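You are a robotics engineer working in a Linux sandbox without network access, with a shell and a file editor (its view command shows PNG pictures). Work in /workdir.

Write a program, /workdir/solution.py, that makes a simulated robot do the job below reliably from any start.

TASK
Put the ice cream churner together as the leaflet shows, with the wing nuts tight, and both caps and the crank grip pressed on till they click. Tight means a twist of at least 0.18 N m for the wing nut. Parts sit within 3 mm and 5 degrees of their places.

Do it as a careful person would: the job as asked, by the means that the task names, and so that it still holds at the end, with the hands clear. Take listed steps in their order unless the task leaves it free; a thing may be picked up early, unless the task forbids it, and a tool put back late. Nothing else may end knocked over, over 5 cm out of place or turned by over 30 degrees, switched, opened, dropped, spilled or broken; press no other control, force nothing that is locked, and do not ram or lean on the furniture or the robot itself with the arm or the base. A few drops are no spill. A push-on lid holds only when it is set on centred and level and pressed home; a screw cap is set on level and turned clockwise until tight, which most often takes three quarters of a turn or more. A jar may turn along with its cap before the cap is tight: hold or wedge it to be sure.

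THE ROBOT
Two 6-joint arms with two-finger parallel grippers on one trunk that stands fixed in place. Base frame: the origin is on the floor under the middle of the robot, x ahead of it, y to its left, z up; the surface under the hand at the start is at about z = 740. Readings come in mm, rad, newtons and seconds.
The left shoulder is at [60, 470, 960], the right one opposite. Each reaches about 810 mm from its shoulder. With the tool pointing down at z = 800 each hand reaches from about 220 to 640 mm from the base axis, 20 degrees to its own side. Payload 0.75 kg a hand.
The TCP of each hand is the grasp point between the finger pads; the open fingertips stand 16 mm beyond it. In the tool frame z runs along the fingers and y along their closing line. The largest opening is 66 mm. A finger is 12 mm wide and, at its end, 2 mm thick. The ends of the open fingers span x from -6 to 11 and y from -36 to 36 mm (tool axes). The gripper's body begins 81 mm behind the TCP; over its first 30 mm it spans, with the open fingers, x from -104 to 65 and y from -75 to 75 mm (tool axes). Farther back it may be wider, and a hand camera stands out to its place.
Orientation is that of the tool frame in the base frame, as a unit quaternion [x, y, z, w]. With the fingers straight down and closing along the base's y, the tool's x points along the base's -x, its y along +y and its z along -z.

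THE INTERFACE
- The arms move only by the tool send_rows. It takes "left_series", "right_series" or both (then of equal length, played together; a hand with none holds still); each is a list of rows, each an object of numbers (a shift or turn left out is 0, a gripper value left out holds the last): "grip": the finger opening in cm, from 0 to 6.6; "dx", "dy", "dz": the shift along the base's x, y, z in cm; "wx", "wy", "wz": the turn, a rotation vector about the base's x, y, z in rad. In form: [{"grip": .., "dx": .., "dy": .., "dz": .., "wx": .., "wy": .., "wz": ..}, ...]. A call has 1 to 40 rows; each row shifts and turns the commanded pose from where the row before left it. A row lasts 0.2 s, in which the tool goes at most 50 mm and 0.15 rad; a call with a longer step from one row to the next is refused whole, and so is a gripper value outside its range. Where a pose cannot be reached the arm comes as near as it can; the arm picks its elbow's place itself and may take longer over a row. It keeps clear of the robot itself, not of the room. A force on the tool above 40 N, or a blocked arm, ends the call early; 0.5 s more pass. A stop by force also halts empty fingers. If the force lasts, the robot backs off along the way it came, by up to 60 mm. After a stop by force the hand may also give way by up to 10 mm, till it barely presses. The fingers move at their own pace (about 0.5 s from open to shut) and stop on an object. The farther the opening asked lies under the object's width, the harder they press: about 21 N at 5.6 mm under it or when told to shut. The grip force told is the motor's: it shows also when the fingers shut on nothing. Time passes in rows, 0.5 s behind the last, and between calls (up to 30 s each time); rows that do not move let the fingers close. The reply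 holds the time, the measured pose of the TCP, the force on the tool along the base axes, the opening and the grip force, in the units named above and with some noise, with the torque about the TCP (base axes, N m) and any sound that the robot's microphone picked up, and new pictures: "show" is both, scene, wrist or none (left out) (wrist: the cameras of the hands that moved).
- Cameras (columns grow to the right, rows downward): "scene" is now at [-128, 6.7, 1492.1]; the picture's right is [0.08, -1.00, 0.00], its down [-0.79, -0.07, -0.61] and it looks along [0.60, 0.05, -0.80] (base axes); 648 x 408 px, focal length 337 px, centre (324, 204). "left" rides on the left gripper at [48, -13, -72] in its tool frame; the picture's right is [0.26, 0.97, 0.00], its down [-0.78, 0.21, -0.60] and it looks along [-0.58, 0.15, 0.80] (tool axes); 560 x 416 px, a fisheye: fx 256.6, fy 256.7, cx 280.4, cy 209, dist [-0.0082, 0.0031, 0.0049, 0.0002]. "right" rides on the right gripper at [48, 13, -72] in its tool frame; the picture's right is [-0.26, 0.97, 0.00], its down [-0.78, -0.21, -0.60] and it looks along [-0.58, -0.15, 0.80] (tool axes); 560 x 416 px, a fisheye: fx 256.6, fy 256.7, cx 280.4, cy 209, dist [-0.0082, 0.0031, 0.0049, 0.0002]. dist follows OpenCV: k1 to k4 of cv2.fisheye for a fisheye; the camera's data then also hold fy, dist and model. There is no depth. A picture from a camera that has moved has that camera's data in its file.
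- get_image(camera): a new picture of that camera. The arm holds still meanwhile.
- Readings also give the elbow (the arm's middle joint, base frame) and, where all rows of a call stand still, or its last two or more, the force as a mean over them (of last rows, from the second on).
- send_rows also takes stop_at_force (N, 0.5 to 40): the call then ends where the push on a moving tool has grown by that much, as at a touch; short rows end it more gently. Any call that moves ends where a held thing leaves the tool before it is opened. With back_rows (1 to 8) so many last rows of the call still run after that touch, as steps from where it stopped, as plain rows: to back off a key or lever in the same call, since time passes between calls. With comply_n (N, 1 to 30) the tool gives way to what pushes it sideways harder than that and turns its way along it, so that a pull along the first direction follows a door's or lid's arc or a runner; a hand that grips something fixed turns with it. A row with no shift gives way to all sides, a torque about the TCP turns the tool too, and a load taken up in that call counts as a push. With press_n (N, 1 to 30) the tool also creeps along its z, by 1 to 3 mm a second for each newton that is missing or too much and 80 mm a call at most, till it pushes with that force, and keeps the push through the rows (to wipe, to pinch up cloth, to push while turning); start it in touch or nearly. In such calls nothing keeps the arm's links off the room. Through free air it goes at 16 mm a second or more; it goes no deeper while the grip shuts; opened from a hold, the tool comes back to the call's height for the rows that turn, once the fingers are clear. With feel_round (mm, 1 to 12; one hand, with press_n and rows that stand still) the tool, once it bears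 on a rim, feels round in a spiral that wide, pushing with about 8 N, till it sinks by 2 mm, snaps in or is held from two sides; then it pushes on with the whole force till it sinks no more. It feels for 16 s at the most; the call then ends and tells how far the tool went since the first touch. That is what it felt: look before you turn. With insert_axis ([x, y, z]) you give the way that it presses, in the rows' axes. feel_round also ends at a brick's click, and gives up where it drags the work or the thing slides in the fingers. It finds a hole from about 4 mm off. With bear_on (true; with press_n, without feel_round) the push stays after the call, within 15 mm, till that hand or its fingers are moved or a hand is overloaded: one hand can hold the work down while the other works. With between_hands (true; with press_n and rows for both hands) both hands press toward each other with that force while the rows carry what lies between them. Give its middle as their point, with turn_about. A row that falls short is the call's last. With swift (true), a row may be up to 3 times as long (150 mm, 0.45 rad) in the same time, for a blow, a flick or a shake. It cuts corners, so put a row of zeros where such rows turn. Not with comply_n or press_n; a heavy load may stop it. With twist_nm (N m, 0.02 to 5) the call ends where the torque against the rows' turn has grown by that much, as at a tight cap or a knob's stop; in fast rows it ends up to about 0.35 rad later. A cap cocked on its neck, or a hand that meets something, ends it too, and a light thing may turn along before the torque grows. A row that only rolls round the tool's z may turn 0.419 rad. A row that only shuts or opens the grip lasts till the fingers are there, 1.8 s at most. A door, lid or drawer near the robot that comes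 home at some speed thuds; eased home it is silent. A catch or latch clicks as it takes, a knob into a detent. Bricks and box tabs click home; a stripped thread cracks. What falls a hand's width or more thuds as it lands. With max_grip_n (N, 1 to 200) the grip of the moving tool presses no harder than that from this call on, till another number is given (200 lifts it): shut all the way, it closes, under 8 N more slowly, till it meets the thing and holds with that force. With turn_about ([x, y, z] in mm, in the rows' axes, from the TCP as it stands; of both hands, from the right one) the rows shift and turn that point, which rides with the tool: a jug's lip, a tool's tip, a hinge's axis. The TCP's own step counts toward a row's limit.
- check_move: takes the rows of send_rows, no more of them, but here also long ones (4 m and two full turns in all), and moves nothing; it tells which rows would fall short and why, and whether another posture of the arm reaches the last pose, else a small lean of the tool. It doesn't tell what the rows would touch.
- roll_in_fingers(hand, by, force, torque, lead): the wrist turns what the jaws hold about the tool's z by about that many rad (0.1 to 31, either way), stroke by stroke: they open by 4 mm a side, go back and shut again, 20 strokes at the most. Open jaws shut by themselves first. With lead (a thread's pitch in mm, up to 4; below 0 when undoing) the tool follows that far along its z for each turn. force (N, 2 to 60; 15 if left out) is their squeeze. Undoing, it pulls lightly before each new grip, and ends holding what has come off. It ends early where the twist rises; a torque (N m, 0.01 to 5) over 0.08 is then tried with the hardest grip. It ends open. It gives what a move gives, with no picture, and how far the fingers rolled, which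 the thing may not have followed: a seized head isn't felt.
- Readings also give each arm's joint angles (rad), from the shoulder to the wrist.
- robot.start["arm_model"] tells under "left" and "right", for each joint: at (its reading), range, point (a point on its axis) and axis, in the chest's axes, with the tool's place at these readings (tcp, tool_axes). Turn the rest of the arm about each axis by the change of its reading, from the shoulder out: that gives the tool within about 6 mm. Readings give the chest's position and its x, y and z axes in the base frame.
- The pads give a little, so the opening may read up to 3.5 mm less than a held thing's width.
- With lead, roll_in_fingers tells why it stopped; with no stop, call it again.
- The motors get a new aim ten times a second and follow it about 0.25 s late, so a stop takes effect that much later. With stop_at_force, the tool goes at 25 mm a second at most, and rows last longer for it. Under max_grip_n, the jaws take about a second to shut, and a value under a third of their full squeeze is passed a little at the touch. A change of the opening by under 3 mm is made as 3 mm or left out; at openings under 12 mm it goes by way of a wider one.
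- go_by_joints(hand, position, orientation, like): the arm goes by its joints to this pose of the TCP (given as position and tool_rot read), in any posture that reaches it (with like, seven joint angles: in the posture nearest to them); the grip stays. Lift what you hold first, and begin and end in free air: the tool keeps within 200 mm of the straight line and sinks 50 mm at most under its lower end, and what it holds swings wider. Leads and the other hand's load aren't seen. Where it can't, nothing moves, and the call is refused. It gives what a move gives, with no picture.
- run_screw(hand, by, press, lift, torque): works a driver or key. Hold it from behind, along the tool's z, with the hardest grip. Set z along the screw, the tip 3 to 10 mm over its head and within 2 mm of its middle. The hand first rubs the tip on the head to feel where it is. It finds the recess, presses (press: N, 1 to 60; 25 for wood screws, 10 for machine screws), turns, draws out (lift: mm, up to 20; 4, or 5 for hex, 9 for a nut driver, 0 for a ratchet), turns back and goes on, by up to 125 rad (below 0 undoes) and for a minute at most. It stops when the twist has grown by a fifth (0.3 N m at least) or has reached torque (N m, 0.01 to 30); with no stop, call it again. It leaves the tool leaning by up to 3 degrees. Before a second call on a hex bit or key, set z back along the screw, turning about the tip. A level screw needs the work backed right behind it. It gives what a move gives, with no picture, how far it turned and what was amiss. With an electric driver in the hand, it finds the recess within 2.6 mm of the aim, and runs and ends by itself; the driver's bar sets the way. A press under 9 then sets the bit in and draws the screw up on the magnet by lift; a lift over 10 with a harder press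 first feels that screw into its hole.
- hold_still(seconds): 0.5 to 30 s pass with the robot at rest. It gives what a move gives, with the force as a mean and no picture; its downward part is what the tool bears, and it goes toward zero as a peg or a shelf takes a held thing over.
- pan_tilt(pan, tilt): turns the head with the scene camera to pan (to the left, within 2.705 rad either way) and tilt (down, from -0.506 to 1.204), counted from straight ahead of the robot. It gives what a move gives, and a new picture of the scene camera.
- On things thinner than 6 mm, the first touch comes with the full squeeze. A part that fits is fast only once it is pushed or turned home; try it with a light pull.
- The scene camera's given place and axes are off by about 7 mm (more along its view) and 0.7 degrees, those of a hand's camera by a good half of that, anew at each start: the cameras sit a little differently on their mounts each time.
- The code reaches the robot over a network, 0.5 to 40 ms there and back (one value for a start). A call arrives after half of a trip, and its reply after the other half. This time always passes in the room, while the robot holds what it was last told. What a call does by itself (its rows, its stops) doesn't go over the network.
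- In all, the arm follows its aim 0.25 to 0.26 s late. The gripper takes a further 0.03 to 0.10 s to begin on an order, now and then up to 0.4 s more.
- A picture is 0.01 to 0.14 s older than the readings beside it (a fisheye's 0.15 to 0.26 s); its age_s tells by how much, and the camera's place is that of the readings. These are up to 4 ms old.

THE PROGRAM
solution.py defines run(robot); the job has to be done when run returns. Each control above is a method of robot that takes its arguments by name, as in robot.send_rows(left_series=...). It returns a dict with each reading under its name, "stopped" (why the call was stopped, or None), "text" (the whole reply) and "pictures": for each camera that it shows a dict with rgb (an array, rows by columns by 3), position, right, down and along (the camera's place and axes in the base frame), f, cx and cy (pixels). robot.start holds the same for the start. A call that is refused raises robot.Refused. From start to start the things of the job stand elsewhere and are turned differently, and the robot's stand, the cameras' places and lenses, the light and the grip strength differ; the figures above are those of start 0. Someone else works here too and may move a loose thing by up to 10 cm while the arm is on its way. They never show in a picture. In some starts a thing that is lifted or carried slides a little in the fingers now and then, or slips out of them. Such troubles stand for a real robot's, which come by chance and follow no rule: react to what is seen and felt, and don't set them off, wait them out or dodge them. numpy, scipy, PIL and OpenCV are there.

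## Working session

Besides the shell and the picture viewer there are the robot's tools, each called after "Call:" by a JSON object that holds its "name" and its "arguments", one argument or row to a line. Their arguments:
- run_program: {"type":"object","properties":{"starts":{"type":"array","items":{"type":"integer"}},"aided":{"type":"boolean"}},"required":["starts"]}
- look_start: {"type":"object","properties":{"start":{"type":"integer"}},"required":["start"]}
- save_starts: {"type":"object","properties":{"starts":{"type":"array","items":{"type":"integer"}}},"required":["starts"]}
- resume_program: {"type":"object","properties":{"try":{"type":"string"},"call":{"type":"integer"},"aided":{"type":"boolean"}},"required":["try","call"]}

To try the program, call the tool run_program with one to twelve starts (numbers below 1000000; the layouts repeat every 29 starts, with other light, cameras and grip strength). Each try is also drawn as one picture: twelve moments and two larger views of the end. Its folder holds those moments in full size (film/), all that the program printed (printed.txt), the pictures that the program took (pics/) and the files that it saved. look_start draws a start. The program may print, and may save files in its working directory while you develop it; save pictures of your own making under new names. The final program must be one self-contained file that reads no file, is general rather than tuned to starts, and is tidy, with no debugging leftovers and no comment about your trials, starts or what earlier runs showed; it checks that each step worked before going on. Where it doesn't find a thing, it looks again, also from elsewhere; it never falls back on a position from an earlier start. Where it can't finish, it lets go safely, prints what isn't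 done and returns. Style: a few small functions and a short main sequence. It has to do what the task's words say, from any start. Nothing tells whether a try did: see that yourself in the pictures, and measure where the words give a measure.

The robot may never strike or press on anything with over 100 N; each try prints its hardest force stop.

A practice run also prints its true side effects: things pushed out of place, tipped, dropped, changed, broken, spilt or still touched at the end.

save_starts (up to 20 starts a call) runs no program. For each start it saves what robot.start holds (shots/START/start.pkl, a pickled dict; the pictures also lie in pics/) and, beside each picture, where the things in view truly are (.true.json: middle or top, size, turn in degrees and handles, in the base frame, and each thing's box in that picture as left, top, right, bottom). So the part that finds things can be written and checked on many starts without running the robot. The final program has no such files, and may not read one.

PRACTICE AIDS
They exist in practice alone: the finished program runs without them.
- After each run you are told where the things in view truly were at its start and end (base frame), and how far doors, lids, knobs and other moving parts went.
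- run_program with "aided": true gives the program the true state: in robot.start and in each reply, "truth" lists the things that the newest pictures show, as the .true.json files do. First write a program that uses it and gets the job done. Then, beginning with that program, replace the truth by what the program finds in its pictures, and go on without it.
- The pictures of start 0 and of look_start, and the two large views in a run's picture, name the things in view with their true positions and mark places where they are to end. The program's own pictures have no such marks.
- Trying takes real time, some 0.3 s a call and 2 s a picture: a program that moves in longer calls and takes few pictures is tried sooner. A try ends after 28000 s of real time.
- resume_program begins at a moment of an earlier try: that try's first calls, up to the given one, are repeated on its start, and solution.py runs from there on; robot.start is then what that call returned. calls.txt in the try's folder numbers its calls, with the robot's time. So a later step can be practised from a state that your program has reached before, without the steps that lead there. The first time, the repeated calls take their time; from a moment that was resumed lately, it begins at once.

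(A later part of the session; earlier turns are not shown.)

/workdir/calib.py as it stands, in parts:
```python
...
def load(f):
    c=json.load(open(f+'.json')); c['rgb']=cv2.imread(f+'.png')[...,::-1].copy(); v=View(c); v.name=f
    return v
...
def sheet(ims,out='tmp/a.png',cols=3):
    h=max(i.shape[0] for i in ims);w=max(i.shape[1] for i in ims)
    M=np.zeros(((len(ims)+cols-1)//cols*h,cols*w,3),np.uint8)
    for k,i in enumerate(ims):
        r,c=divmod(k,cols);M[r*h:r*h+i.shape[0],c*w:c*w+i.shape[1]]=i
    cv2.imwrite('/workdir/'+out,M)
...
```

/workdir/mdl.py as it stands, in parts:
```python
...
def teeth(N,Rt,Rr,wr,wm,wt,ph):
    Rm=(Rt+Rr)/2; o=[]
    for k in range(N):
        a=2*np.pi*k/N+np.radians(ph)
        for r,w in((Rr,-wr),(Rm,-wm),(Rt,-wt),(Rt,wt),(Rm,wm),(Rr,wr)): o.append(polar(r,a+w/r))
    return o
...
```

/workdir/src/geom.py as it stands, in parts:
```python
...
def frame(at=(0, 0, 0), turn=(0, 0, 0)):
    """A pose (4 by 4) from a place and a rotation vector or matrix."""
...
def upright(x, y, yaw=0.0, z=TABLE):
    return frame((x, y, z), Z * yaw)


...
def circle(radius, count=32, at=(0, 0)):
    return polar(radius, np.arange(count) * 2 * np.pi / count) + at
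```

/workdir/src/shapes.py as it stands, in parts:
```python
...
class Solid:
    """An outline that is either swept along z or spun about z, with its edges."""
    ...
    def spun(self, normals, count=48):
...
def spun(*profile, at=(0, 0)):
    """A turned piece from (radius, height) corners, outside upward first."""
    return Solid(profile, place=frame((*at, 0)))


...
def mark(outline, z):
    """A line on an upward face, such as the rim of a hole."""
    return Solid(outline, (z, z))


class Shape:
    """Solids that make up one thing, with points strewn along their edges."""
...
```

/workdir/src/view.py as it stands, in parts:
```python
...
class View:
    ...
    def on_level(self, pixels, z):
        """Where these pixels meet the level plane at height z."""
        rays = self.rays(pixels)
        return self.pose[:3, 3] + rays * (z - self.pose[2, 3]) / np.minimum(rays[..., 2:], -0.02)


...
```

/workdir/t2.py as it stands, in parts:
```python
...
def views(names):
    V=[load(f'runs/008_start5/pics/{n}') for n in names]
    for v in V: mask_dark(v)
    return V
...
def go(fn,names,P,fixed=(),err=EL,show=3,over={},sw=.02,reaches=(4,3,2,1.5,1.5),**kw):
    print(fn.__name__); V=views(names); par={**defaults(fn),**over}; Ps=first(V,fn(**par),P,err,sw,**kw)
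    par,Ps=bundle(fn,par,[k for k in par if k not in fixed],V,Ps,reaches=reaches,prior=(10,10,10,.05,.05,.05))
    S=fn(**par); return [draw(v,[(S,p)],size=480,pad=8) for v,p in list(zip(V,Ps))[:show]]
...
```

```bash
cd /workdir; cat calib.py mdl.py t1.py t2.py dev2.py solution.py layouts.py mont.py
```

```text
"""dev: fit model parameters and poses over several pictures"""
import sys; sys.path.insert(0,'/workdir/src')
from fit import *
import json, pickle
from scipy.optimize import least_squares
np.set_printoptions(precision=2,suppress=True,linewidth=170)
def load(f):
    c=json.load(open(f+'.json')); c['rgb']=cv2.imread(f+'.png')[...,::-1].copy(); v=View(c); v.name=f
    return v
def mask_dark(v):
    g=v.rgb.astype(int); m=((g.max(2)<85)&(g.max(2)-g.min(2)<14)).astype(np.uint8)
    m=cv2.morphologyEx(m,cv2.MORPH_OPEN,np.ones((3,3)))
    n,l=cv2.connectedComponents(m); keep=np.isin(l,[i for i in set(l[330:,:].ravel()) if i])
    v.clear[cv2.dilate(keep.astype(np.uint8),np.ones((7,7)))>0]=0
def draw(v,items,scale=3,crop=True,pad=15,size=None):
    pts=[v.pixels(apply(p,s.points[visible_edges(v,s,p,[o for o in items if o[0] is not s],3000)])) for s,p in items]
    A=np.concatenate(pts)
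    if crop and len(A):
        c=(A.min(0)+A.max(0))/2; r=(A.max(0)-A.min(0)).max()/2+pad; lo=c-r
        size=size or int(2*r*scale); scale=size/(2*r); wh=(size,size)
    else: lo=np.zeros(2); wh=(int(v.rgb.shape[1]*scale),int(v.rgb.shape[0]*scale))
    M=np.array([[scale,0,-lo[0]*scale],[0,scale,-lo[1]*scale]])
    im=cv2.warpAffine(v.rgb[...,::-1].copy(),M,wh,flags=cv2.INTER_CUBIC)
    for P,col in zip(pts,[(255,0,255),(0,255,255),(0,255,0),(255,255,0),(0,0,255)]*5):
        for p in P: cv2.circle(im,tuple(np.round((p-lo)*scale*16).astype(int)),14,col,-1,cv2.LINE_AA,4)
    return im
def sheet(ims,out='tmp/a.png',cols=3):
    h=max(i.shape[0] for i in ims);w=max(i.shape[1] for i in ims)
    M=np.zeros(((len(ims)+cols-1)//cols*h,cols*w,3),np.uint8)
    for k,i in enumerate(ims):
        r,c=divmod(k,cols);M[r*h:r*h+i.shape[0],c*w:c*w+i.shape[1]]=i
    cv2.imwrite('/workdir/'+out,M)
def matches(v,shape,pose,reach,most=900):
    idx=visible_edges(v,shape,pose,(),most)
    px,n,l=across(v,apply(pose,shape.points[idx]),shape.pieces[idx]@pose[:3,:3].T)
    off,g=contrast(v,px,n,reach+1,0.25)
    peak=(g[:,1:-1]>g[:,:-2])&(g[:,1:-1]>=g[:,2:])&(g[:,1:-1]>0.15)
    sc=peak*np.minimum(g[:,1:-1],1.0)**.7*np.exp(-0.5*(off[1:-1]/(reach*.6))**2)
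    k=sc.argmax(1)+1; ok=sc.max(1)>0.03; i=np.arange(len(k))
    a,b,c=g[i,k-1],g[i,k],g[i,k+1]; d=off[k]+0.25*0.5*(a-c)/np.minimum(a-2*b+c,-1e-6)
    return idx[ok],(px+n*d[:,None])[ok],n[ok],np.sqrt(np.minimum(b,1.0))[ok]
def bundle(build,par,free,views,poses,reaches=(8,5,3,2,1.5,1.5),prior=(30,30,30,.1,.1,.1),psig=3.):
    par=dict(par); poses=list(poses); p0=list(poses); prior=np.array(prior)
    for reach in reaches:
        sh=build(**par); M=[matches(v,sh,p,reach) for v,p in zip(views,poses)]
        D=[]
        for k in free:
            s2=build(**{**par,k:par[k]+1e-2}); D.append((s2.ends-sh.ends)/1e-2)
        D=np.array(D).reshape(len(free),*sh.ends.shape)
        def res(x):
            E=sh.ends+np.tensordot(x[:len(free)],D,1); out=[]
            for j,(v,p,(idx,t,n,w)) in enumerate(zip(views,poses,M)):
                e=sh.edge[idx]; P=E[e,0]+(E[e,1]-E[e,0])*sh.share[idx,None]
                q=nudged(p,x[len(free)+6*j:][:6])
                out.append(((v.pixels(apply(q,P))-t)*n).sum(1)*w); out.append(gap(p0[j],q)/prior)
            return np.concatenate(out+[x[:len(free)]/psig])
        r=least_squares(res,np.zeros(len(free)+6*len(views)),loss='cauchy',f_scale=reach/4,x_scale='jac',max_nfev=12)
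        for i,k in enumerate(free): par[k]+=r.x[i]
        poses=[nudged(p,r.x[len(free)+6*j:][:6]) for j,p in enumerate(poses)]
    print('med res',np.median(np.abs(r.fun)),{k:round(float(par[k]),2) for k in free})
    return par,poses
import inspect
def defaults(f): return {k:p.default for k,p in inspect.signature(f).parameters.items()}
DEG=np.array([1,1,1,57.3,57.3,57.3])
from calib import *
def pack(Ri=47,Ro=67,th=38.5,h=97,pr=5.5,px=57):
    a=np.radians(np.linspace(-th,th,13))
    return Shape(Solid(np.r_[polar(Ro,a),polar(Ri,a[::-1])],(0,h)),rod(pr,h,99,(px,0)),spacing=2)
def can(R=42,h=115,w=1.0,F=1.5):
    return Shape(spun((0,0),(R,0),(R,h),(R-w,h),(R-w,F),(0,F)),spacing=2)
def lid(R=44,z0=6,z1=10,hr=12,h=26,r=5.7,sk=40):
    return Shape(spun((r,0),(sk,0),(sk,z0),(R,z0),(R,z1),(hr,z1),(hr,h),(r,h)),spacing=1.5)
def dasher(W=38,t=1.75,bar=7,h=96,mid=48,R=5,z1=141,sq=3.5,z2=160,pr=2.5,ob=7):
    S=[rod(R,0,z1),box(-sq,sq,-sq,sq,z1,z2),rod(pr,z2,172,tip=1)]
    for k in range(4):
        p=turned(Z,k*np.pi/2)
        S+=[box(W-ob,W,-t,t,0,h,p)]+[box(R,W-ob,-t,t,z,z+bar,p) for z in(0,mid-bar/2,h-bar)]
    return Shape(*S,spacing=1.5)
def bridge(L=103,w=15,t=8,aw=14,al=72,ay=54,ar=4,wr=8,wt=1,hr=5.7,er=3.6,ex=88):
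    o=[(-L,w),(-L,-w),(-aw,-w),(-aw,-al),(aw,-al),(aw,-w),(L,-w),(L,w)]
    return Shape(Solid(o,(0,t)),rod(ar,t+wt,38,(0,-ay),tip=1),rod(wr,t,t+wt,(0,-ay)),mark(circle(hr),t),mark(circle(er,at=(ex,0)),t),mark(circle(er,at=(-ex,0)),t),spacing=1.2)
def teeth(N,Rt,Rr,wr,wm,wt,ph):
    Rm=(Rt+Rr)/2; o=[]
    for k in range(N):
        a=2*np.pi*k/N+np.radians(ph)
        for r,w in((Rr,-wr),(Rm,-wm),(Rt,-wt),(Rt,wt),(Rm,wm),(Rr,wr)): o.append(polar(r,a+w/r))
    return o
def large(N=33,Rt=42,Rr=36.6,wr=2.3,wm=1.8,wt=.7,ph=0,t=8,hr=11,h=20,r=4.3,px=28,pr=2.5):
    return Shape(Solid(teeth(N,Rt,Rr,wr,wm,wt,ph),(0,t)),rod(hr,t,h),mark(circle(r),h),rod(pr,t,28,(px,0),tip=.8),spacing=1.2)
def small(N=12,Rt=17,Rr=11.5,wr=1.9,wm=1.8,wt=.7,ph=0,t=8,hr=9,sq=3.8):
    return Shape(Solid(teeth(N,Rt,Rr,wr,wm,wt,ph),(0,t)),rod(hr,t,20),mark([(sq,sq),(-sq,sq),(-sq,-sq),(sq,-sq)],20),spacing=.8)
def cap(R=9,h=16,c=1.5): return Shape(rod(R,0,h,tip=c),spacing=.8)
def grip(R=9.5,h=45,c=1.5): return Shape(rod(R,0,h,tip=c),spacing=1)
def nut(r0=7.5,r1=6,h=11,r=3,t=1.5,ax=7,az=1,bx=14,bz=6,cx=17,cz=16.5,dx=14.5,dz=20,ex=10,ez=18.5,fx=5.8,fz=11):
    w=[(ax,az),(bx,bz),(cx,cz),(dx,dz),(ex,ez),(fx,fz)]
    return Shape(spun((r,0),(r0,0),(r1,h),(r,h)),*[Solid(w,(-t,t),turned(Z,a)@turned(X,np.pi/2)) for a in(0,np.pi)],spacing=.7)
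from calib import *
import time
def tub(Ro=77.5,Ri=69,H=88,F=8,Rr=44.5,rh0=8,pr=7,ph=146,sr=3,L=90,rin=50,rh=66,rt=1.5,bz0=56,bz1=83,bw=11,bo=100,b1=13,b2=22,b3=63,b4=72,bt=.5,rw=1.2):
    S=[spun((0,0),(Ro,0),(Ro,b1),(Ro+bt,b1),(Ro+bt,b2),(Ro,b2),(Ro,b3),(Ro+bt,b3),(Ro+bt,b4),(Ro,b4),(Ro,H),(Ri,H),(Ri,F),(0,F)),spun((Rr-rw,F),(Rr,F),(Rr,F+rh0),(Rr-rw,F+rh0))]
    for k in range(4): S.append(box(rin,Ri,-rt,rt,F,rh,turned(Z,k*np.pi/2)))
    for s in(1,-1): S+=[rod(pr,bz1,ph,(s*L,0)),rod(sr,ph,166,(s*L,0)),box(Ro,bo,-bw,bw,bz0,bz1,turned(Z,(1-s)*np.pi/2))]
    return Shape(*S,spacing=2.5)
if __name__=='__main__':
    N=(118,121,126,129,135,140,144,149,153,158,185)
    V=[load(f'runs/008_start5/pics/{n}_left') for n in N]
    for v in V: mask_dark(v)
    P=upright(325,117,np.radians(-166)); par=defaults(tub)
    for it in range(2):
        S=tub(**par); Ps=[]
        for v in V:
            G=v.pose@frame(turn=v.pose[:3,:3].T@np.radians([-4.5,2.4,5]))@inv(v.pose)@P
            f=Fit(v,S,G,camera_spread(v,G,6,.025)); Ps.append(f.pose)
        par,Ps=bundle(tub,par,[k for k in par if k not in('bo','bt','Ro','F','rw')],V,Ps,reaches=(4,3,2,1.5,1.5))
    for p,v in zip(Ps,V):
        true=P@inv(p)@v.pose
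        print(v.name[-8:],gap(v.pose,true)*DEG)
    pickle.dump((N,[v.pose for v in V],Ps,P),open('tmp/tubfit.pkl','wb'))
    S=tub(**par)
    sheet([draw(v,[(S,p)],size=640) for v,p in list(zip(V,Ps))[4:10]])
from mdl import *
def views(names):
    V=[load(f'runs/008_start5/pics/{n}') for n in names]
    for v in V: mask_dark(v)
    return V
def first(V,S,P,err=(0,0,0),sw=.04,yaws=(0,)):
    out=[]
    for v in V:
        fs=[]
        for y in yaws:
            G=v.pose@frame(turn=v.pose[:3,:3].T@-np.radians(err))@inv(v.pose)@P@turned(Z,y)
            fs.append(Fit(v,S,G,camera_spread(v,G,6,sw)))
        f=max(fs,key=lambda f:f.score); out.append(f.pose); print('  ',v.name[-9:],'%.2f'%f.score,fs.index(f),gap(v.pose,P@inv(f.pose)@v.pose)*DEG)
    return out
EL=(5,-2.7,-6.7)
def go(fn,names,P,fixed=(),err=EL,show=3,over={},sw=.02,reaches=(4,3,2,1.5,1.5),**kw):
    print(fn.__name__); V=views(names); par={**defaults(fn),**over}; Ps=first(V,fn(**par),P,err,sw,**kw)
    par,Ps=bundle(fn,par,[k for k in par if k not in fixed],V,Ps,reaches=reaches,prior=(10,10,10,.05,.05,.05))
    S=fn(**par); return [draw(v,[(S,p)],size=480,pad=8) for v,p in list(zip(V,Ps))[:show]]
if __name__=='__main__':
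    I=[]
    I+=go(pack,['182_left','185_left','189_left','144_left','140_left'],upright(467,275,np.radians(129))@frame((-52,0,0)),show=4)
    I+=go(can,['164_left','168_left','149_left','153_left'],upright(395,439),fixed=('R','h'),show=2)
    I+=go(lid,['173_left','176_left','168_left','149_left'],upright(240,470),fixed=('R','sk'),show=2)
    I+=go(dasher,['149_left','153_left','158_left','121_left','126_left'],upright(246,289,np.radians(177)),fixed=('W',),show=4)
    sheet(I,cols=4)
import sys; sys.path.insert(0,'/workdir/src')
from kine import *
import pickle
np.set_printoptions(precision=1,suppress=True,linewidth=170)
def reading(r,side):
    q=np.array(r[side+'_joint angles'])[[0,1,3,4,5,6]]*([-1,1,1,-1,1,-1] if side=='left' else 1)
    T=frame(r[side+'_position'],Rotation.from_quat(r[side+'_tool_rot']).as_matrix())
    W=np.array([20,20,20,1700,1700,1700])
    A=np.r_[jacobian(side,q)*W[:,None],np.eye(6)*1500]
    return q+np.linalg.lstsq(A,np.r_[gap(forward(side,q),T)*W,np.zeros(6)],rcond=None)[0]
class A:
    def __init__(s,robot,side,log):
        s.robot,s.side,s.log=robot,side,log; s.r=robot.start; s.q=reading(s.r,side); s.aim=s.q.copy()
    def take(s,r,name):
        s.r=r; s.q=reading(r,s.side)
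        if r['stopped'] or 'short' in r['text']: print('  !',r['stopped'],[l for l in r['text'].split('\n') if 'short' in l])
        if r['stopped']: s.aim=s.q.copy()
        s.log.append(dict(kind=name,side=s.side,q=s.q,aim=s.aim,r={k:v for k,v in r.items() if k!='pictures'}))
    def sync(s):
        T=forward(s.side,s.q); s.aim=s.q.copy()
        s.take(s.robot.go_by_joints(hand=s.side,position=list(T[:3,3]),orientation=list(Rotation.from_matrix(T[:3,:3]).as_quat())),'sync')
    def play(s,qs,grip=None,**kw):
        rows=[]
        for q in qs:
            g=gap(forward(s.side,s.aim),forward(s.side,q)); s.aim=np.array(q)
            rows.append(dict(zip(('dx','dy','dz','wx','wy','wz'),g*[.1,.1,.1,1,1,1])))
            if grip is not None: rows[-1]['grip']=grip/10
        for i in range(0,len(rows),40): s.take(s.robot.send_rows(**{s.side+'_series':rows[i:i+40]},**kw),'rows')
    def glide(s,q,rest=0,**kw):
        n=1
        while True:
            qs=[s.aim+(q-s.aim)*k/n for k in range(n+1)]; T=[forward(s.side,x) for x in qs]
            G=np.array([gap(a,b) for a,b in zip(T,T[1:])])
            if np.linalg.norm(G[:,:3],axis=1).max()<40 and np.linalg.norm(G[:,3:],axis=1).max()<.14 and np.abs(q-s.aim).max()/n<.2: break
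            n+=1
        s.play(qs[1:]+[q]*rest,**kw)
    def pic(s,tag=''):
        r=s.robot.get_image(camera=s.side); s.log.append(dict(kind='pic',side=s.side,q=s.q,aim=s.aim,pic=r['pictures'][s.side],tag=tag,opening=s.r[s.side+'_opening'],truth=r.get('truth')))
def ok(side,T):
    q=backward(side,T); return np.all(q>LOWEST) and np.all(q<HIGHEST)
import sys; sys.path.insert(0,'/workdir')
from dev2 import *
def run(robot):
    log=[]; L,R=A(robot,'left',log),A(robot,'right',log); rng=np.random.default_rng(1)
    def park(a): a.glide(backward(a.side,tool_pose((300,600*SIDES[a.side],1080),.5*SIDES[a.side])))
    for a in (L,R):
        a.sync(); print('sync',(a.q-a.aim)*1e3,a.r['t']); park(a)
    for a in (L,R):
        n=0
        while n<26:
            tgt=np.array([rng.uniform(280,480),rng.uniform(50,420) if a is L else rng.uniform(-200,120),780])
            tilt=rng.uniform(-.2,.75); hd=heading_to(a.side,tgt)+rng.uniform(-1,1)*(1.0 if tilt<.4 else .4); roll=rng.uniform(-2.4,2.4)
            T=tool_pose(tgt,hd,tilt,roll)@frame((15,0,-rng.uniform(170,330)))
            if not ok(a.side,T) or T[2,3]<965 or T[0,3]<230 or abs(backward(a.side,T)[4])<.3: continue
            a.glide(backward(a.side,T),rest=2); n+=1; a.pic('tour'); print(a.side,n,(a.q-a.aim)*1e3)
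        a.glide(backward(a.side,tool_pose((560,380*SIDES[a.side],1000),0,.0)))
        for g in (66,50,35,20,8,0):
            a.play([a.aim]*5,grip=g); a.pic('finger')
        a.play([a.aim]*3,grip=66)
        park(a)
    pickle.dump(log,open('log.pkl','wb'))
import json,collections,numpy as np
def layout(s):
    th={}
    for c in ['scene','left','right']:
        for t in json.load(open(f'/workdir/shots/{s%29}/pics/000_{c}.true.json'))['things']:
            th[(t['name'],tuple(t['centre']))]=t
    return list(th.values())
if __name__=='__main__':
    import cv2
    D=collections.defaultdict(list)
    M=np.full((5*330,6*460,3),255,np.uint8)
    col={'churn tub':(20,80,160),'cold pack':(255,100,0),'churn can':(120,120,120),'churn dasher':(200,0,200),'churn lid':(200,200,0),'churn bridge':(0,0,255),'small gear':(0,180,220),'large gear':(0,180,220),'wing nut':(0,150,0),'white shaft cap':(180,180,180),'black axle cap':(0,0,0),'wooden crank grip':(20,80,160),'wooden rest':(0,255,0)}
    for s in range(29):
        r,c=divmod(s,6); im=M[r*330:r*330+330,c*460:c*460+460]
        P=lambda x,y:(int(230-y*.3),int(310-x*.3))
        cv2.putText(im,str(s),(5,20),0,.7,(0,0,0),2); cv2.rectangle(im,(0,0),(459,329),(0,0,0),1)
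        for sy in(470,-470): cv2.circle(im,P(60,sy),int(585*.3),(200,200,200),1)
        for t in layout(s):
            x,y,z=t['centre']; dl=np.hypot(x-60,y-470); dr=np.hypot(x-60,y+470)
            D[t['name']].append((int(min(dl,dr)),s,'L' if dl<dr else 'R'))
            a=np.radians(t['yaw']); sx,sy=t['size'][:2]
            if t['name']=='wooden crank grip': sx=45
            if t['name']=='churn tub':
                cv2.circle(im,P(x,y),int(78*.3),col[t['name']],2); sy=20
            if sx==sy: cv2.circle(im,P(x,y),max(2,int(sx*.15)),col[t['name']],-1)
            else:
                pts=[P(x+i*sx/2*np.cos(a)-j*sy/2*np.sin(a),y+i*sx/2*np.sin(a)+j*sy/2*np.cos(a)) for i,j in[(1,1),(1,-1),(-1,-1),(-1,1)]]
                cv2.fillPoly(im,[np.array(pts)],col[t['name']])
    cv2.imwrite('tmp/a.png',cv2.resize(M,None,fx=.72,fy=.72,interpolation=cv2.INTER_AREA))
    for n,l in D.items():
        l.sort(reverse=True); print(n,'L:',sum(x[2]=='L' for x in l),'of',len(l),[x for x in l if x[0]>575],'min',l[-1])
import sys,cv2,numpy as np
# usage: mont.py out cols scale files...
out,cols,sc=sys.argv[1],int(sys.argv[2]),float(sys.argv[3])
ims=[cv2.imread(f) for f in sys.argv[4:]]
h=max(i.shape[0] for i in ims);w=max(i.shape[1] for i in ims)
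rows=(len(ims)+cols-1)//cols
M=np.zeros((rows*h,cols*w,3),np.uint8)
for k,i in enumerate(ims):
    r,c=divmod(k,cols);M[r*h:r*h+i.shape[0],c*w:c*w+i.shape[1]]=i
    cv2.putText(M,sys.argv[4+k][-22:-4],(c*w+4,r*h+14),0,0.45,(0,255,255),1)
cv2.imwrite(out,cv2.resize(M,None,fx=sc,fy=sc,interpolation=cv2.INTER_CUBIC if sc>1 else cv2.INTER_AREA))
```

View /workdir/start0/pics/000_scene.png

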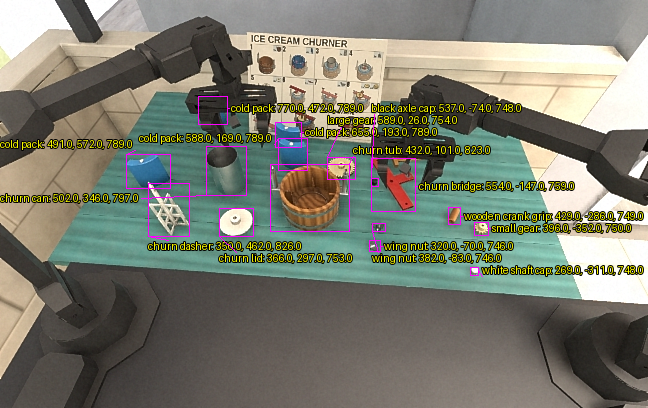

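```bash
cd /workdir; ls runs/009_start5 runs/009_start34 pics runs/008_start5/pics | head -150; python3 -c "
import pickle,cv2,numpy as np
L=pickle.load(open('runs/009_start5/log.pkl','rb'))
P=[l for l in L if l['kind']=='pic']
print(len(P),P[0].keys(),P[0]['pic'].keys())
F=[l for l in P if l['tag']=='finger']
ims=[l['pic']['rgb'][...,::-1] for l in F]
M=np.vstack([np.hstack(ims[i:i+3]) for i in range(0,12,3)])
cv2.imwrite('tmp/a.png',M); print([l['opening'] for l in F])
"
```

```text
pics:

runs/008_start5/pics:
000_left.json
000_left.png
000_right.json
000_right.png
000_scene.json
000_scene.png
002_scene.json
002_scene.png
008_right.json
008_right.png
011_right.json
011_right.png
015_right.json
015_right.png
018_right.json
018_right.png
024_right.json
024_right.png
028_right.json
028_right.png
032_right.json
032_right.png
036_right.json
036_right.png
041_right.json
041_right.png
045_right.json
045_right.png
048_right.json
048_right.png
052_right.json
052_right.png
058_right.json
058_right.png
061_right.json
061_right.png
065_right.json
065_right.png
068_right.json
068_right.png
074_right.json
074_right.png
078_right.json
078_right.png
081_right.json
081_right.png
085_right.json
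085_right.png
090_right.json
090_right.png
094_right.json
094_right.png
097_right.json
097_right.png
101_right.json
101_right.png
104_right.json
104_right.png
110_right.json
110_right.png
118_left.json
118_left.png
121_left.json
121_left.png
126_left.json
126_left.png
129_left.json
129_left.png
135_left.json
135_left.png
140_left.json
140_left.png
144_left.json
144_left.png
149_left.json
149_left.png
153_left.json
153_left.png
158_left.json
158_left.png
164_left.json
164_left.png
168_left.json
168_left.png
173_left.json
173_left.png
176_left.json
176_left.png
182_left.json
182_left.png
185_left.json
185_left.png
189_left.json
189_left.png
194_left.json
194_left.png

runs/009_start34:
calls.txt
film
film.png
log.pkl
pics
printed.txt
solution.py

runs/009_start5:
calls.txt
film
film.png
log.pkl
pics
printed.txt
solution.py
64 dict_keys(['kind', 'side', 'q', 'aim', 'pic', 'tag', 'opening', 'truth']) dict_keys(['position', 'right', 'down', 'along', 'f', 'cx', 'cy', 'fy', 'dist', 'model', 'age_s', 'rgb'])
[66.0, 50.0, 35.0, 20.1, 8.2, 0.0, 66.0, 50.0, 35.0, 20.1, 8.2, 0.0]
```

View /workdir/tmp/a.png

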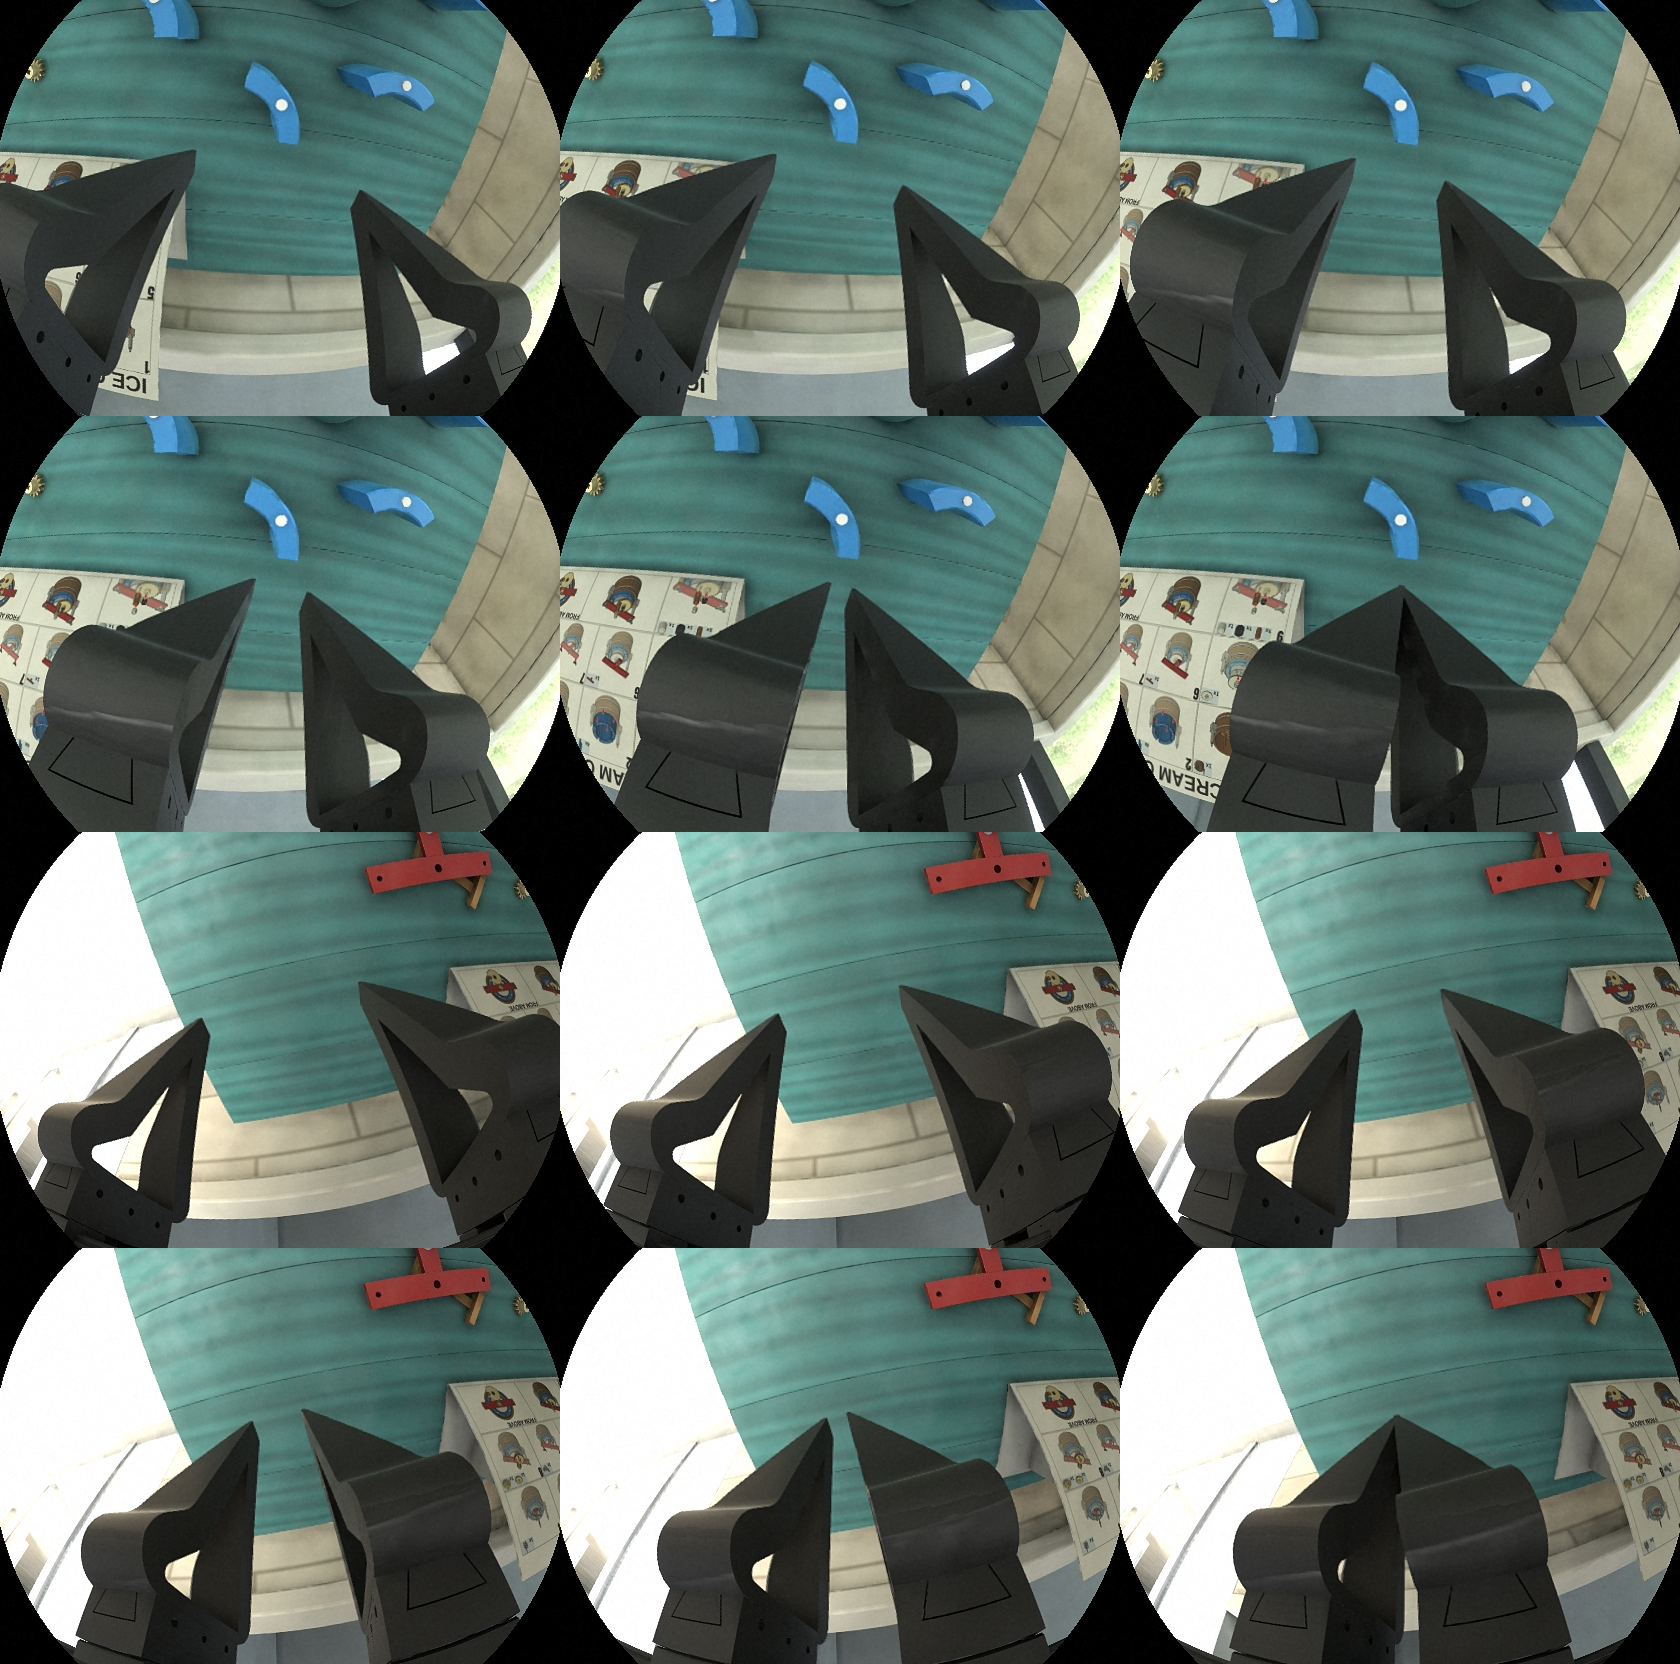

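```bash
cd /workdir; python3 mont.py tmp/a.png 4 0.85 runs/008_start5/pics/{008,011,015,018,041,045,048,052,074,078,081,085,090,094,097,101}_right.png
```

```text
(no output)
```

View /workdir/tmp/a.png

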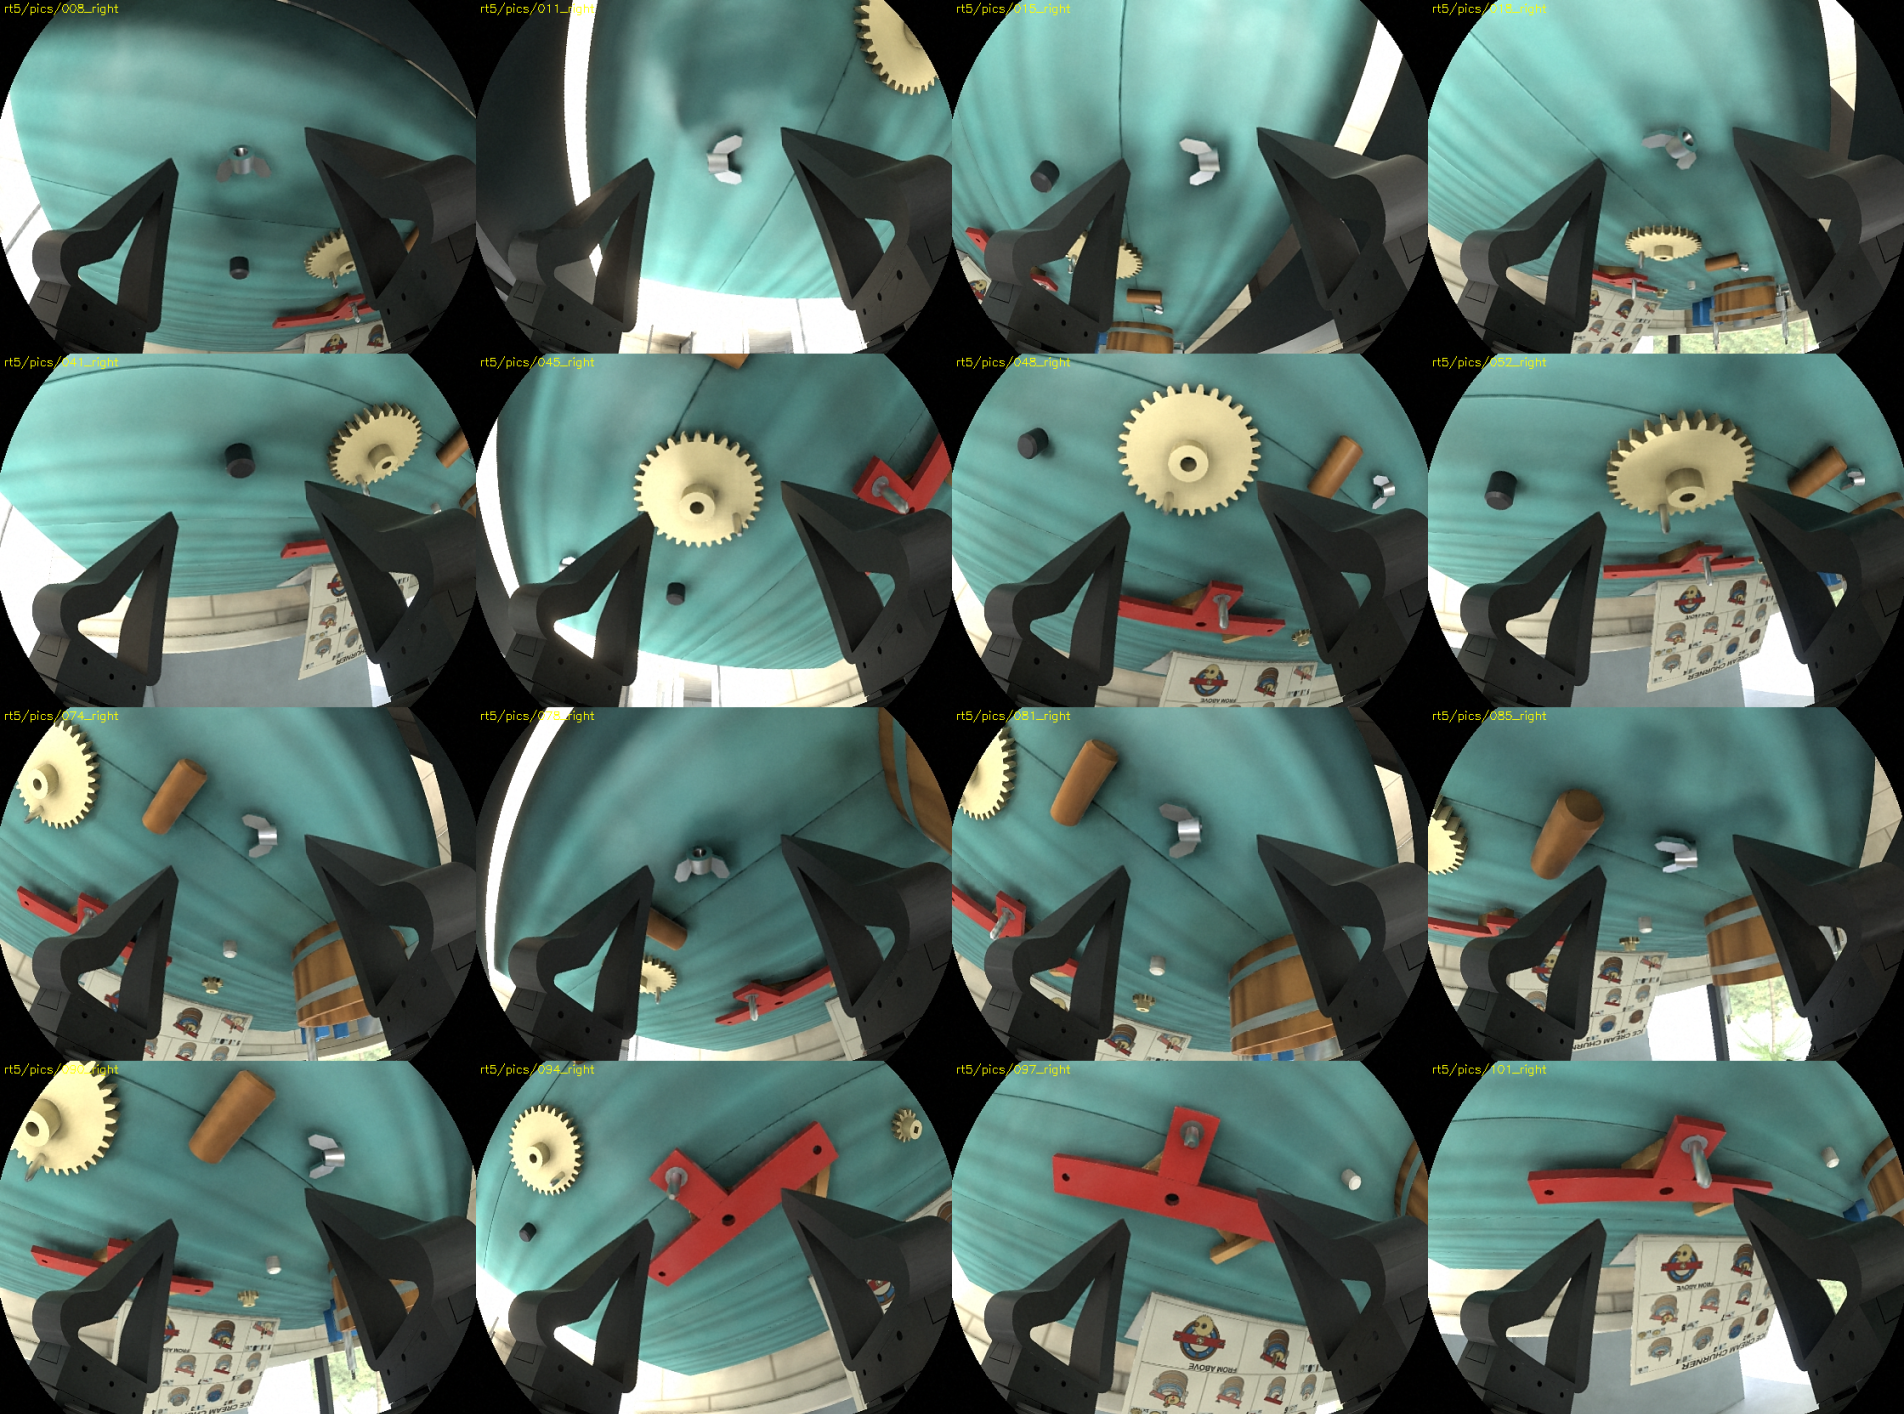

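```bash
cd /workdir; cat > t3.py <<'E'
from t2 import *
v=views(['048_right'])[0]
# tooth count from the outline
g=v.rgb.astype(float); m=((g[...,0]-g[...,2])>25)&(g[...,0]>150)
n,l,st,c=cv2.connectedComponentsWithStats(m.astype(np.uint8)); k=l[100,240]; 
cs=cv2.findContours((l==k).astype(np.uint8),0,1)[0]; cs=max(cs,key=len)[:,0].astype(float)
P=v.on_level(cs,748)[:,:2]; e=cv2.fitEllipse(np.float32(P)); P-=e[0]; print(e)
a=np.arctan2(P[:,1],P[:,0]); r=np.hypot(*P.T)
print([(N,round(abs(np.mean((r-r.mean())*np.exp(1j*N*a))),2)) for N in range(28,38)])
im=[cv2.resize(cv2.imread('runs/008_start5/pics/048_right.png')[20:200,190:370],None,fx=4,fy=4,interpolation=2),
cv2.resize(cv2.imread('runs/008_start5/pics/052_right.png')[50:230,210:390],None,fx=4,fy=4,interpolation=2),
cv2.resize(cv2.imread('runs/008_start5/pics/194_left.png')[130:250,220:340],None,fx=6,fy=6,interpolation=2)]
sheet(im)
E
python3 t3.py
```

```text
((338.432373046875, -245.5722198486328), (75.3317642211914, 77.29576110839844), 42.109710693359375)
[(28, np.float64(0.06)), (29, np.float64(0.02)), (30, np.float64(0.17)), (31, np.float64(0.33)), (32, np.float64(0.72)), (33, np.float64(0.31)), (34, np.float64(0.17)), (35, np.float64(0.03)), (36, np.float64(0.05)), (37, np.float64(0.05))]
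```

View /workdir/tmp/a.png

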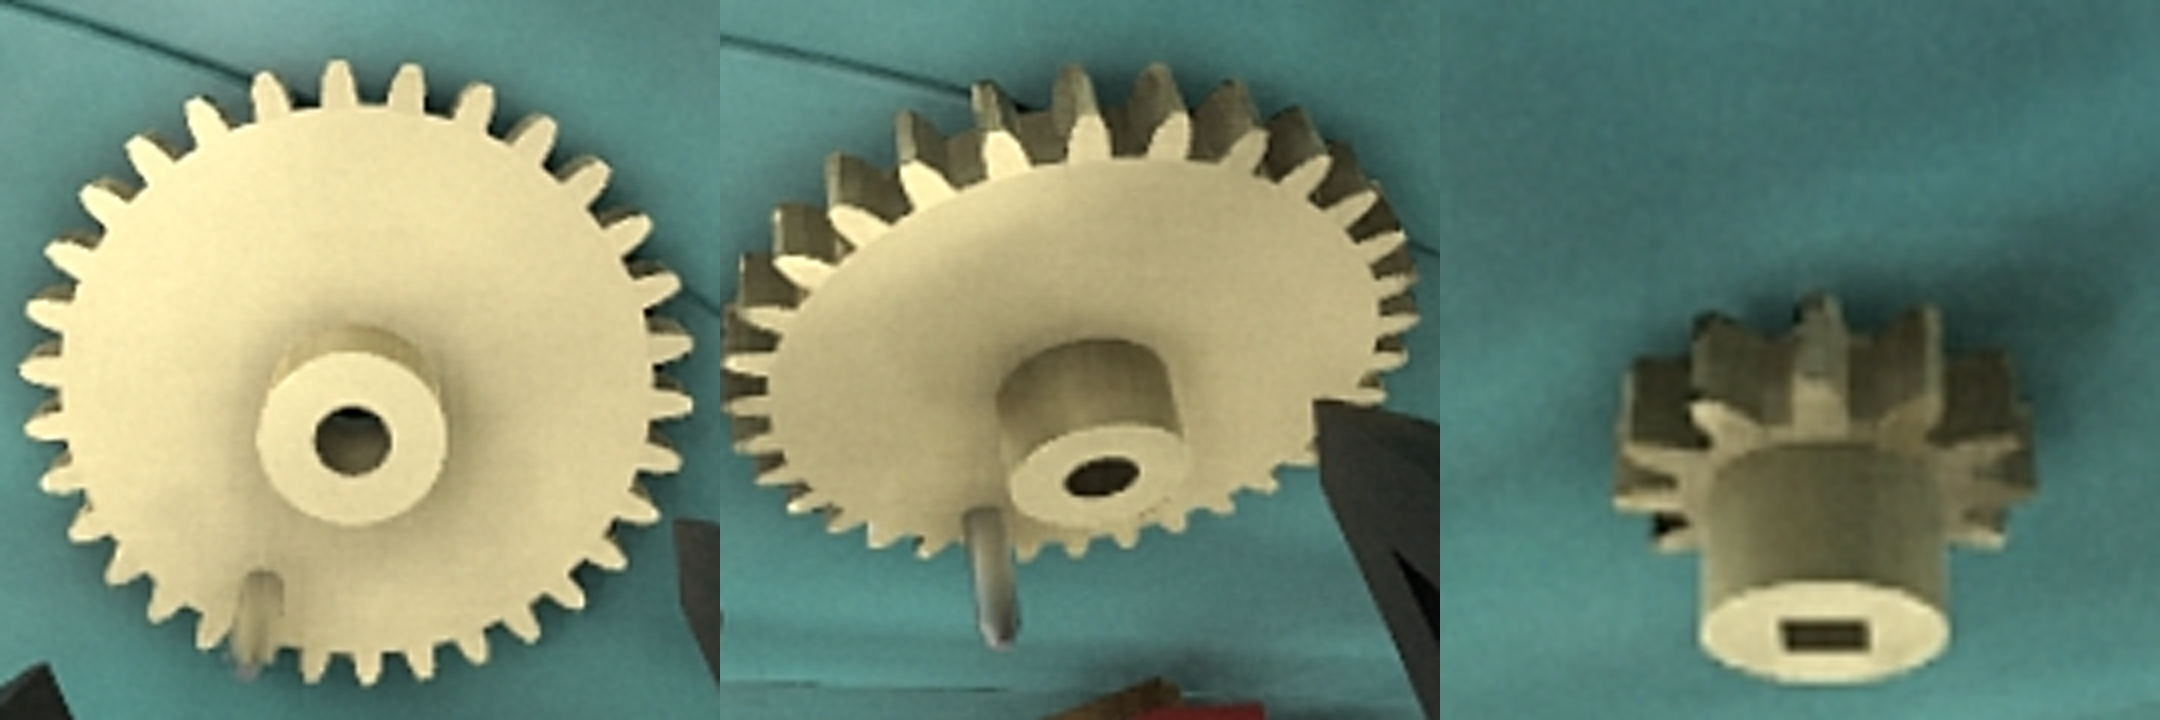

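```bash
cd /workdir; cat >> mdl.py <<'E'
def large(N=32,Rt=42,Rr=36.8,wr=1.9,wm=1.6,wt=.7,ph=0,t=8,hr=10,h=20,r=4.3,px=28,pr=2.8,tp=1.5,tz=3):
    return Shape(Solid(teeth(N,Rt,Rr,wr,wm,wt,ph),(0,t)),rod(hr,t,h),mark(circle(r),h),spun((0,t),(pr,t),(pr,28-tz),(pr-tp,28),(0,28),at=(px,0)),spacing=1.2)
def bridge(L=103,w=15,t=8,aw=14,al=72,ay=55,ar=4,wr=8,wt=1,hr=5.7,er=3.6,ex=89,tp=1.5,tz=3):
    o=[(-L,w),(-L,-w),(-aw,-w),(-aw,-al),(aw,-al),(aw,-w),(L,-w),(L,w)]
    return Shape(Solid(o,(0,t)),spun((0,t+wt),(ar,t+wt),(ar,38-tz),(ar-tp,38),(0,38),at=(0,-ay)),rod(wr,t,t+wt,(0,-ay)),mark(circle(hr),t),mark(circle(er,at=(ex,0)),t),mark(circle(er,at=(-ex,0)),t),spacing=1.2)
E
cat > t3.py <<'E'
from t2 import *
I=[]
I+=go(large,['048_right','052_right','045_right','041_right','094_right','018_right'],upright(345,-238,np.radians(-1)),fixed=('N','Rt'),err=(0,0,0),sw=.05,show=4)
I+=go(bridge,['097_right','094_right','101_right','104_right','048_right'],upright(472,-157,np.radians(-83),754)@frame((0,28.5,0)),fixed=('L',),err=(0,0,0),sw=.05,show=4)
sheet(I,cols=4)
E
python3 t3.py
```

```text
large
   048_right 0.68 0 [ 6.97 -3.86  0.81  3.38  0.04  4.89]
   052_right 0.65 0 [ 3.52  6.12 -0.21  1.58 -2.02 -7.36]
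   045_right 0.65 0 [1.34 3.19 5.25 3.58 0.29 4.91]
   041_right 0.74 0 [17.07 -5.64 -1.35  1.82 -1.39  4.16]
   094_right 0.73 0 [-7.84  7.26  4.93  3.91  0.96  5.93]
   018_right 0.64 0 [-11.51   6.46   0.16   2.09   1.32  -5.4 ]
med res 0.17951845189474308 {'Rr': 36.9, 'wr': 2.12, 'wm': 1.79, 'wt': 0.86, 'ph': 0.61, 't': 7.82, 'hr': 10.45, 'h': 19.77, 'r': 4.11, 'px': 28.43, 'pr': 2.93, 'tp': 1.37, 'tz': 1.79}
bridge
   097_right 0.50 0 [ 0.79 -1.28 -2.76  3.65 -2.15 -0.16]
   094_right 0.34 0 [ 4.96  3.96 -0.    2.98 -0.51  0.99]
   101_right 0.46 0 [11.24 -0.21  3.17  1.8  -0.71 -2.03]
   104_right 0.44 0 [ 8.55  0.18  2.06  1.47 -1.08 -1.21]
   048_right 0.52 0 [11.    2.55  3.75  3.28  0.67 -0.89]
med res 0.22332273455722607 {'w': 16.8, 't': 7.73, 'aw': 15.15, 'al': 72.72, 'ay': 54.83, 'ar': 3.97, 'wr': 8.01, 'wt': 0.83, 'hr': 5.37, 'er': 3.24, 'ex': 90.47, 'tp': 1.92, 'tz': 4.06}
```

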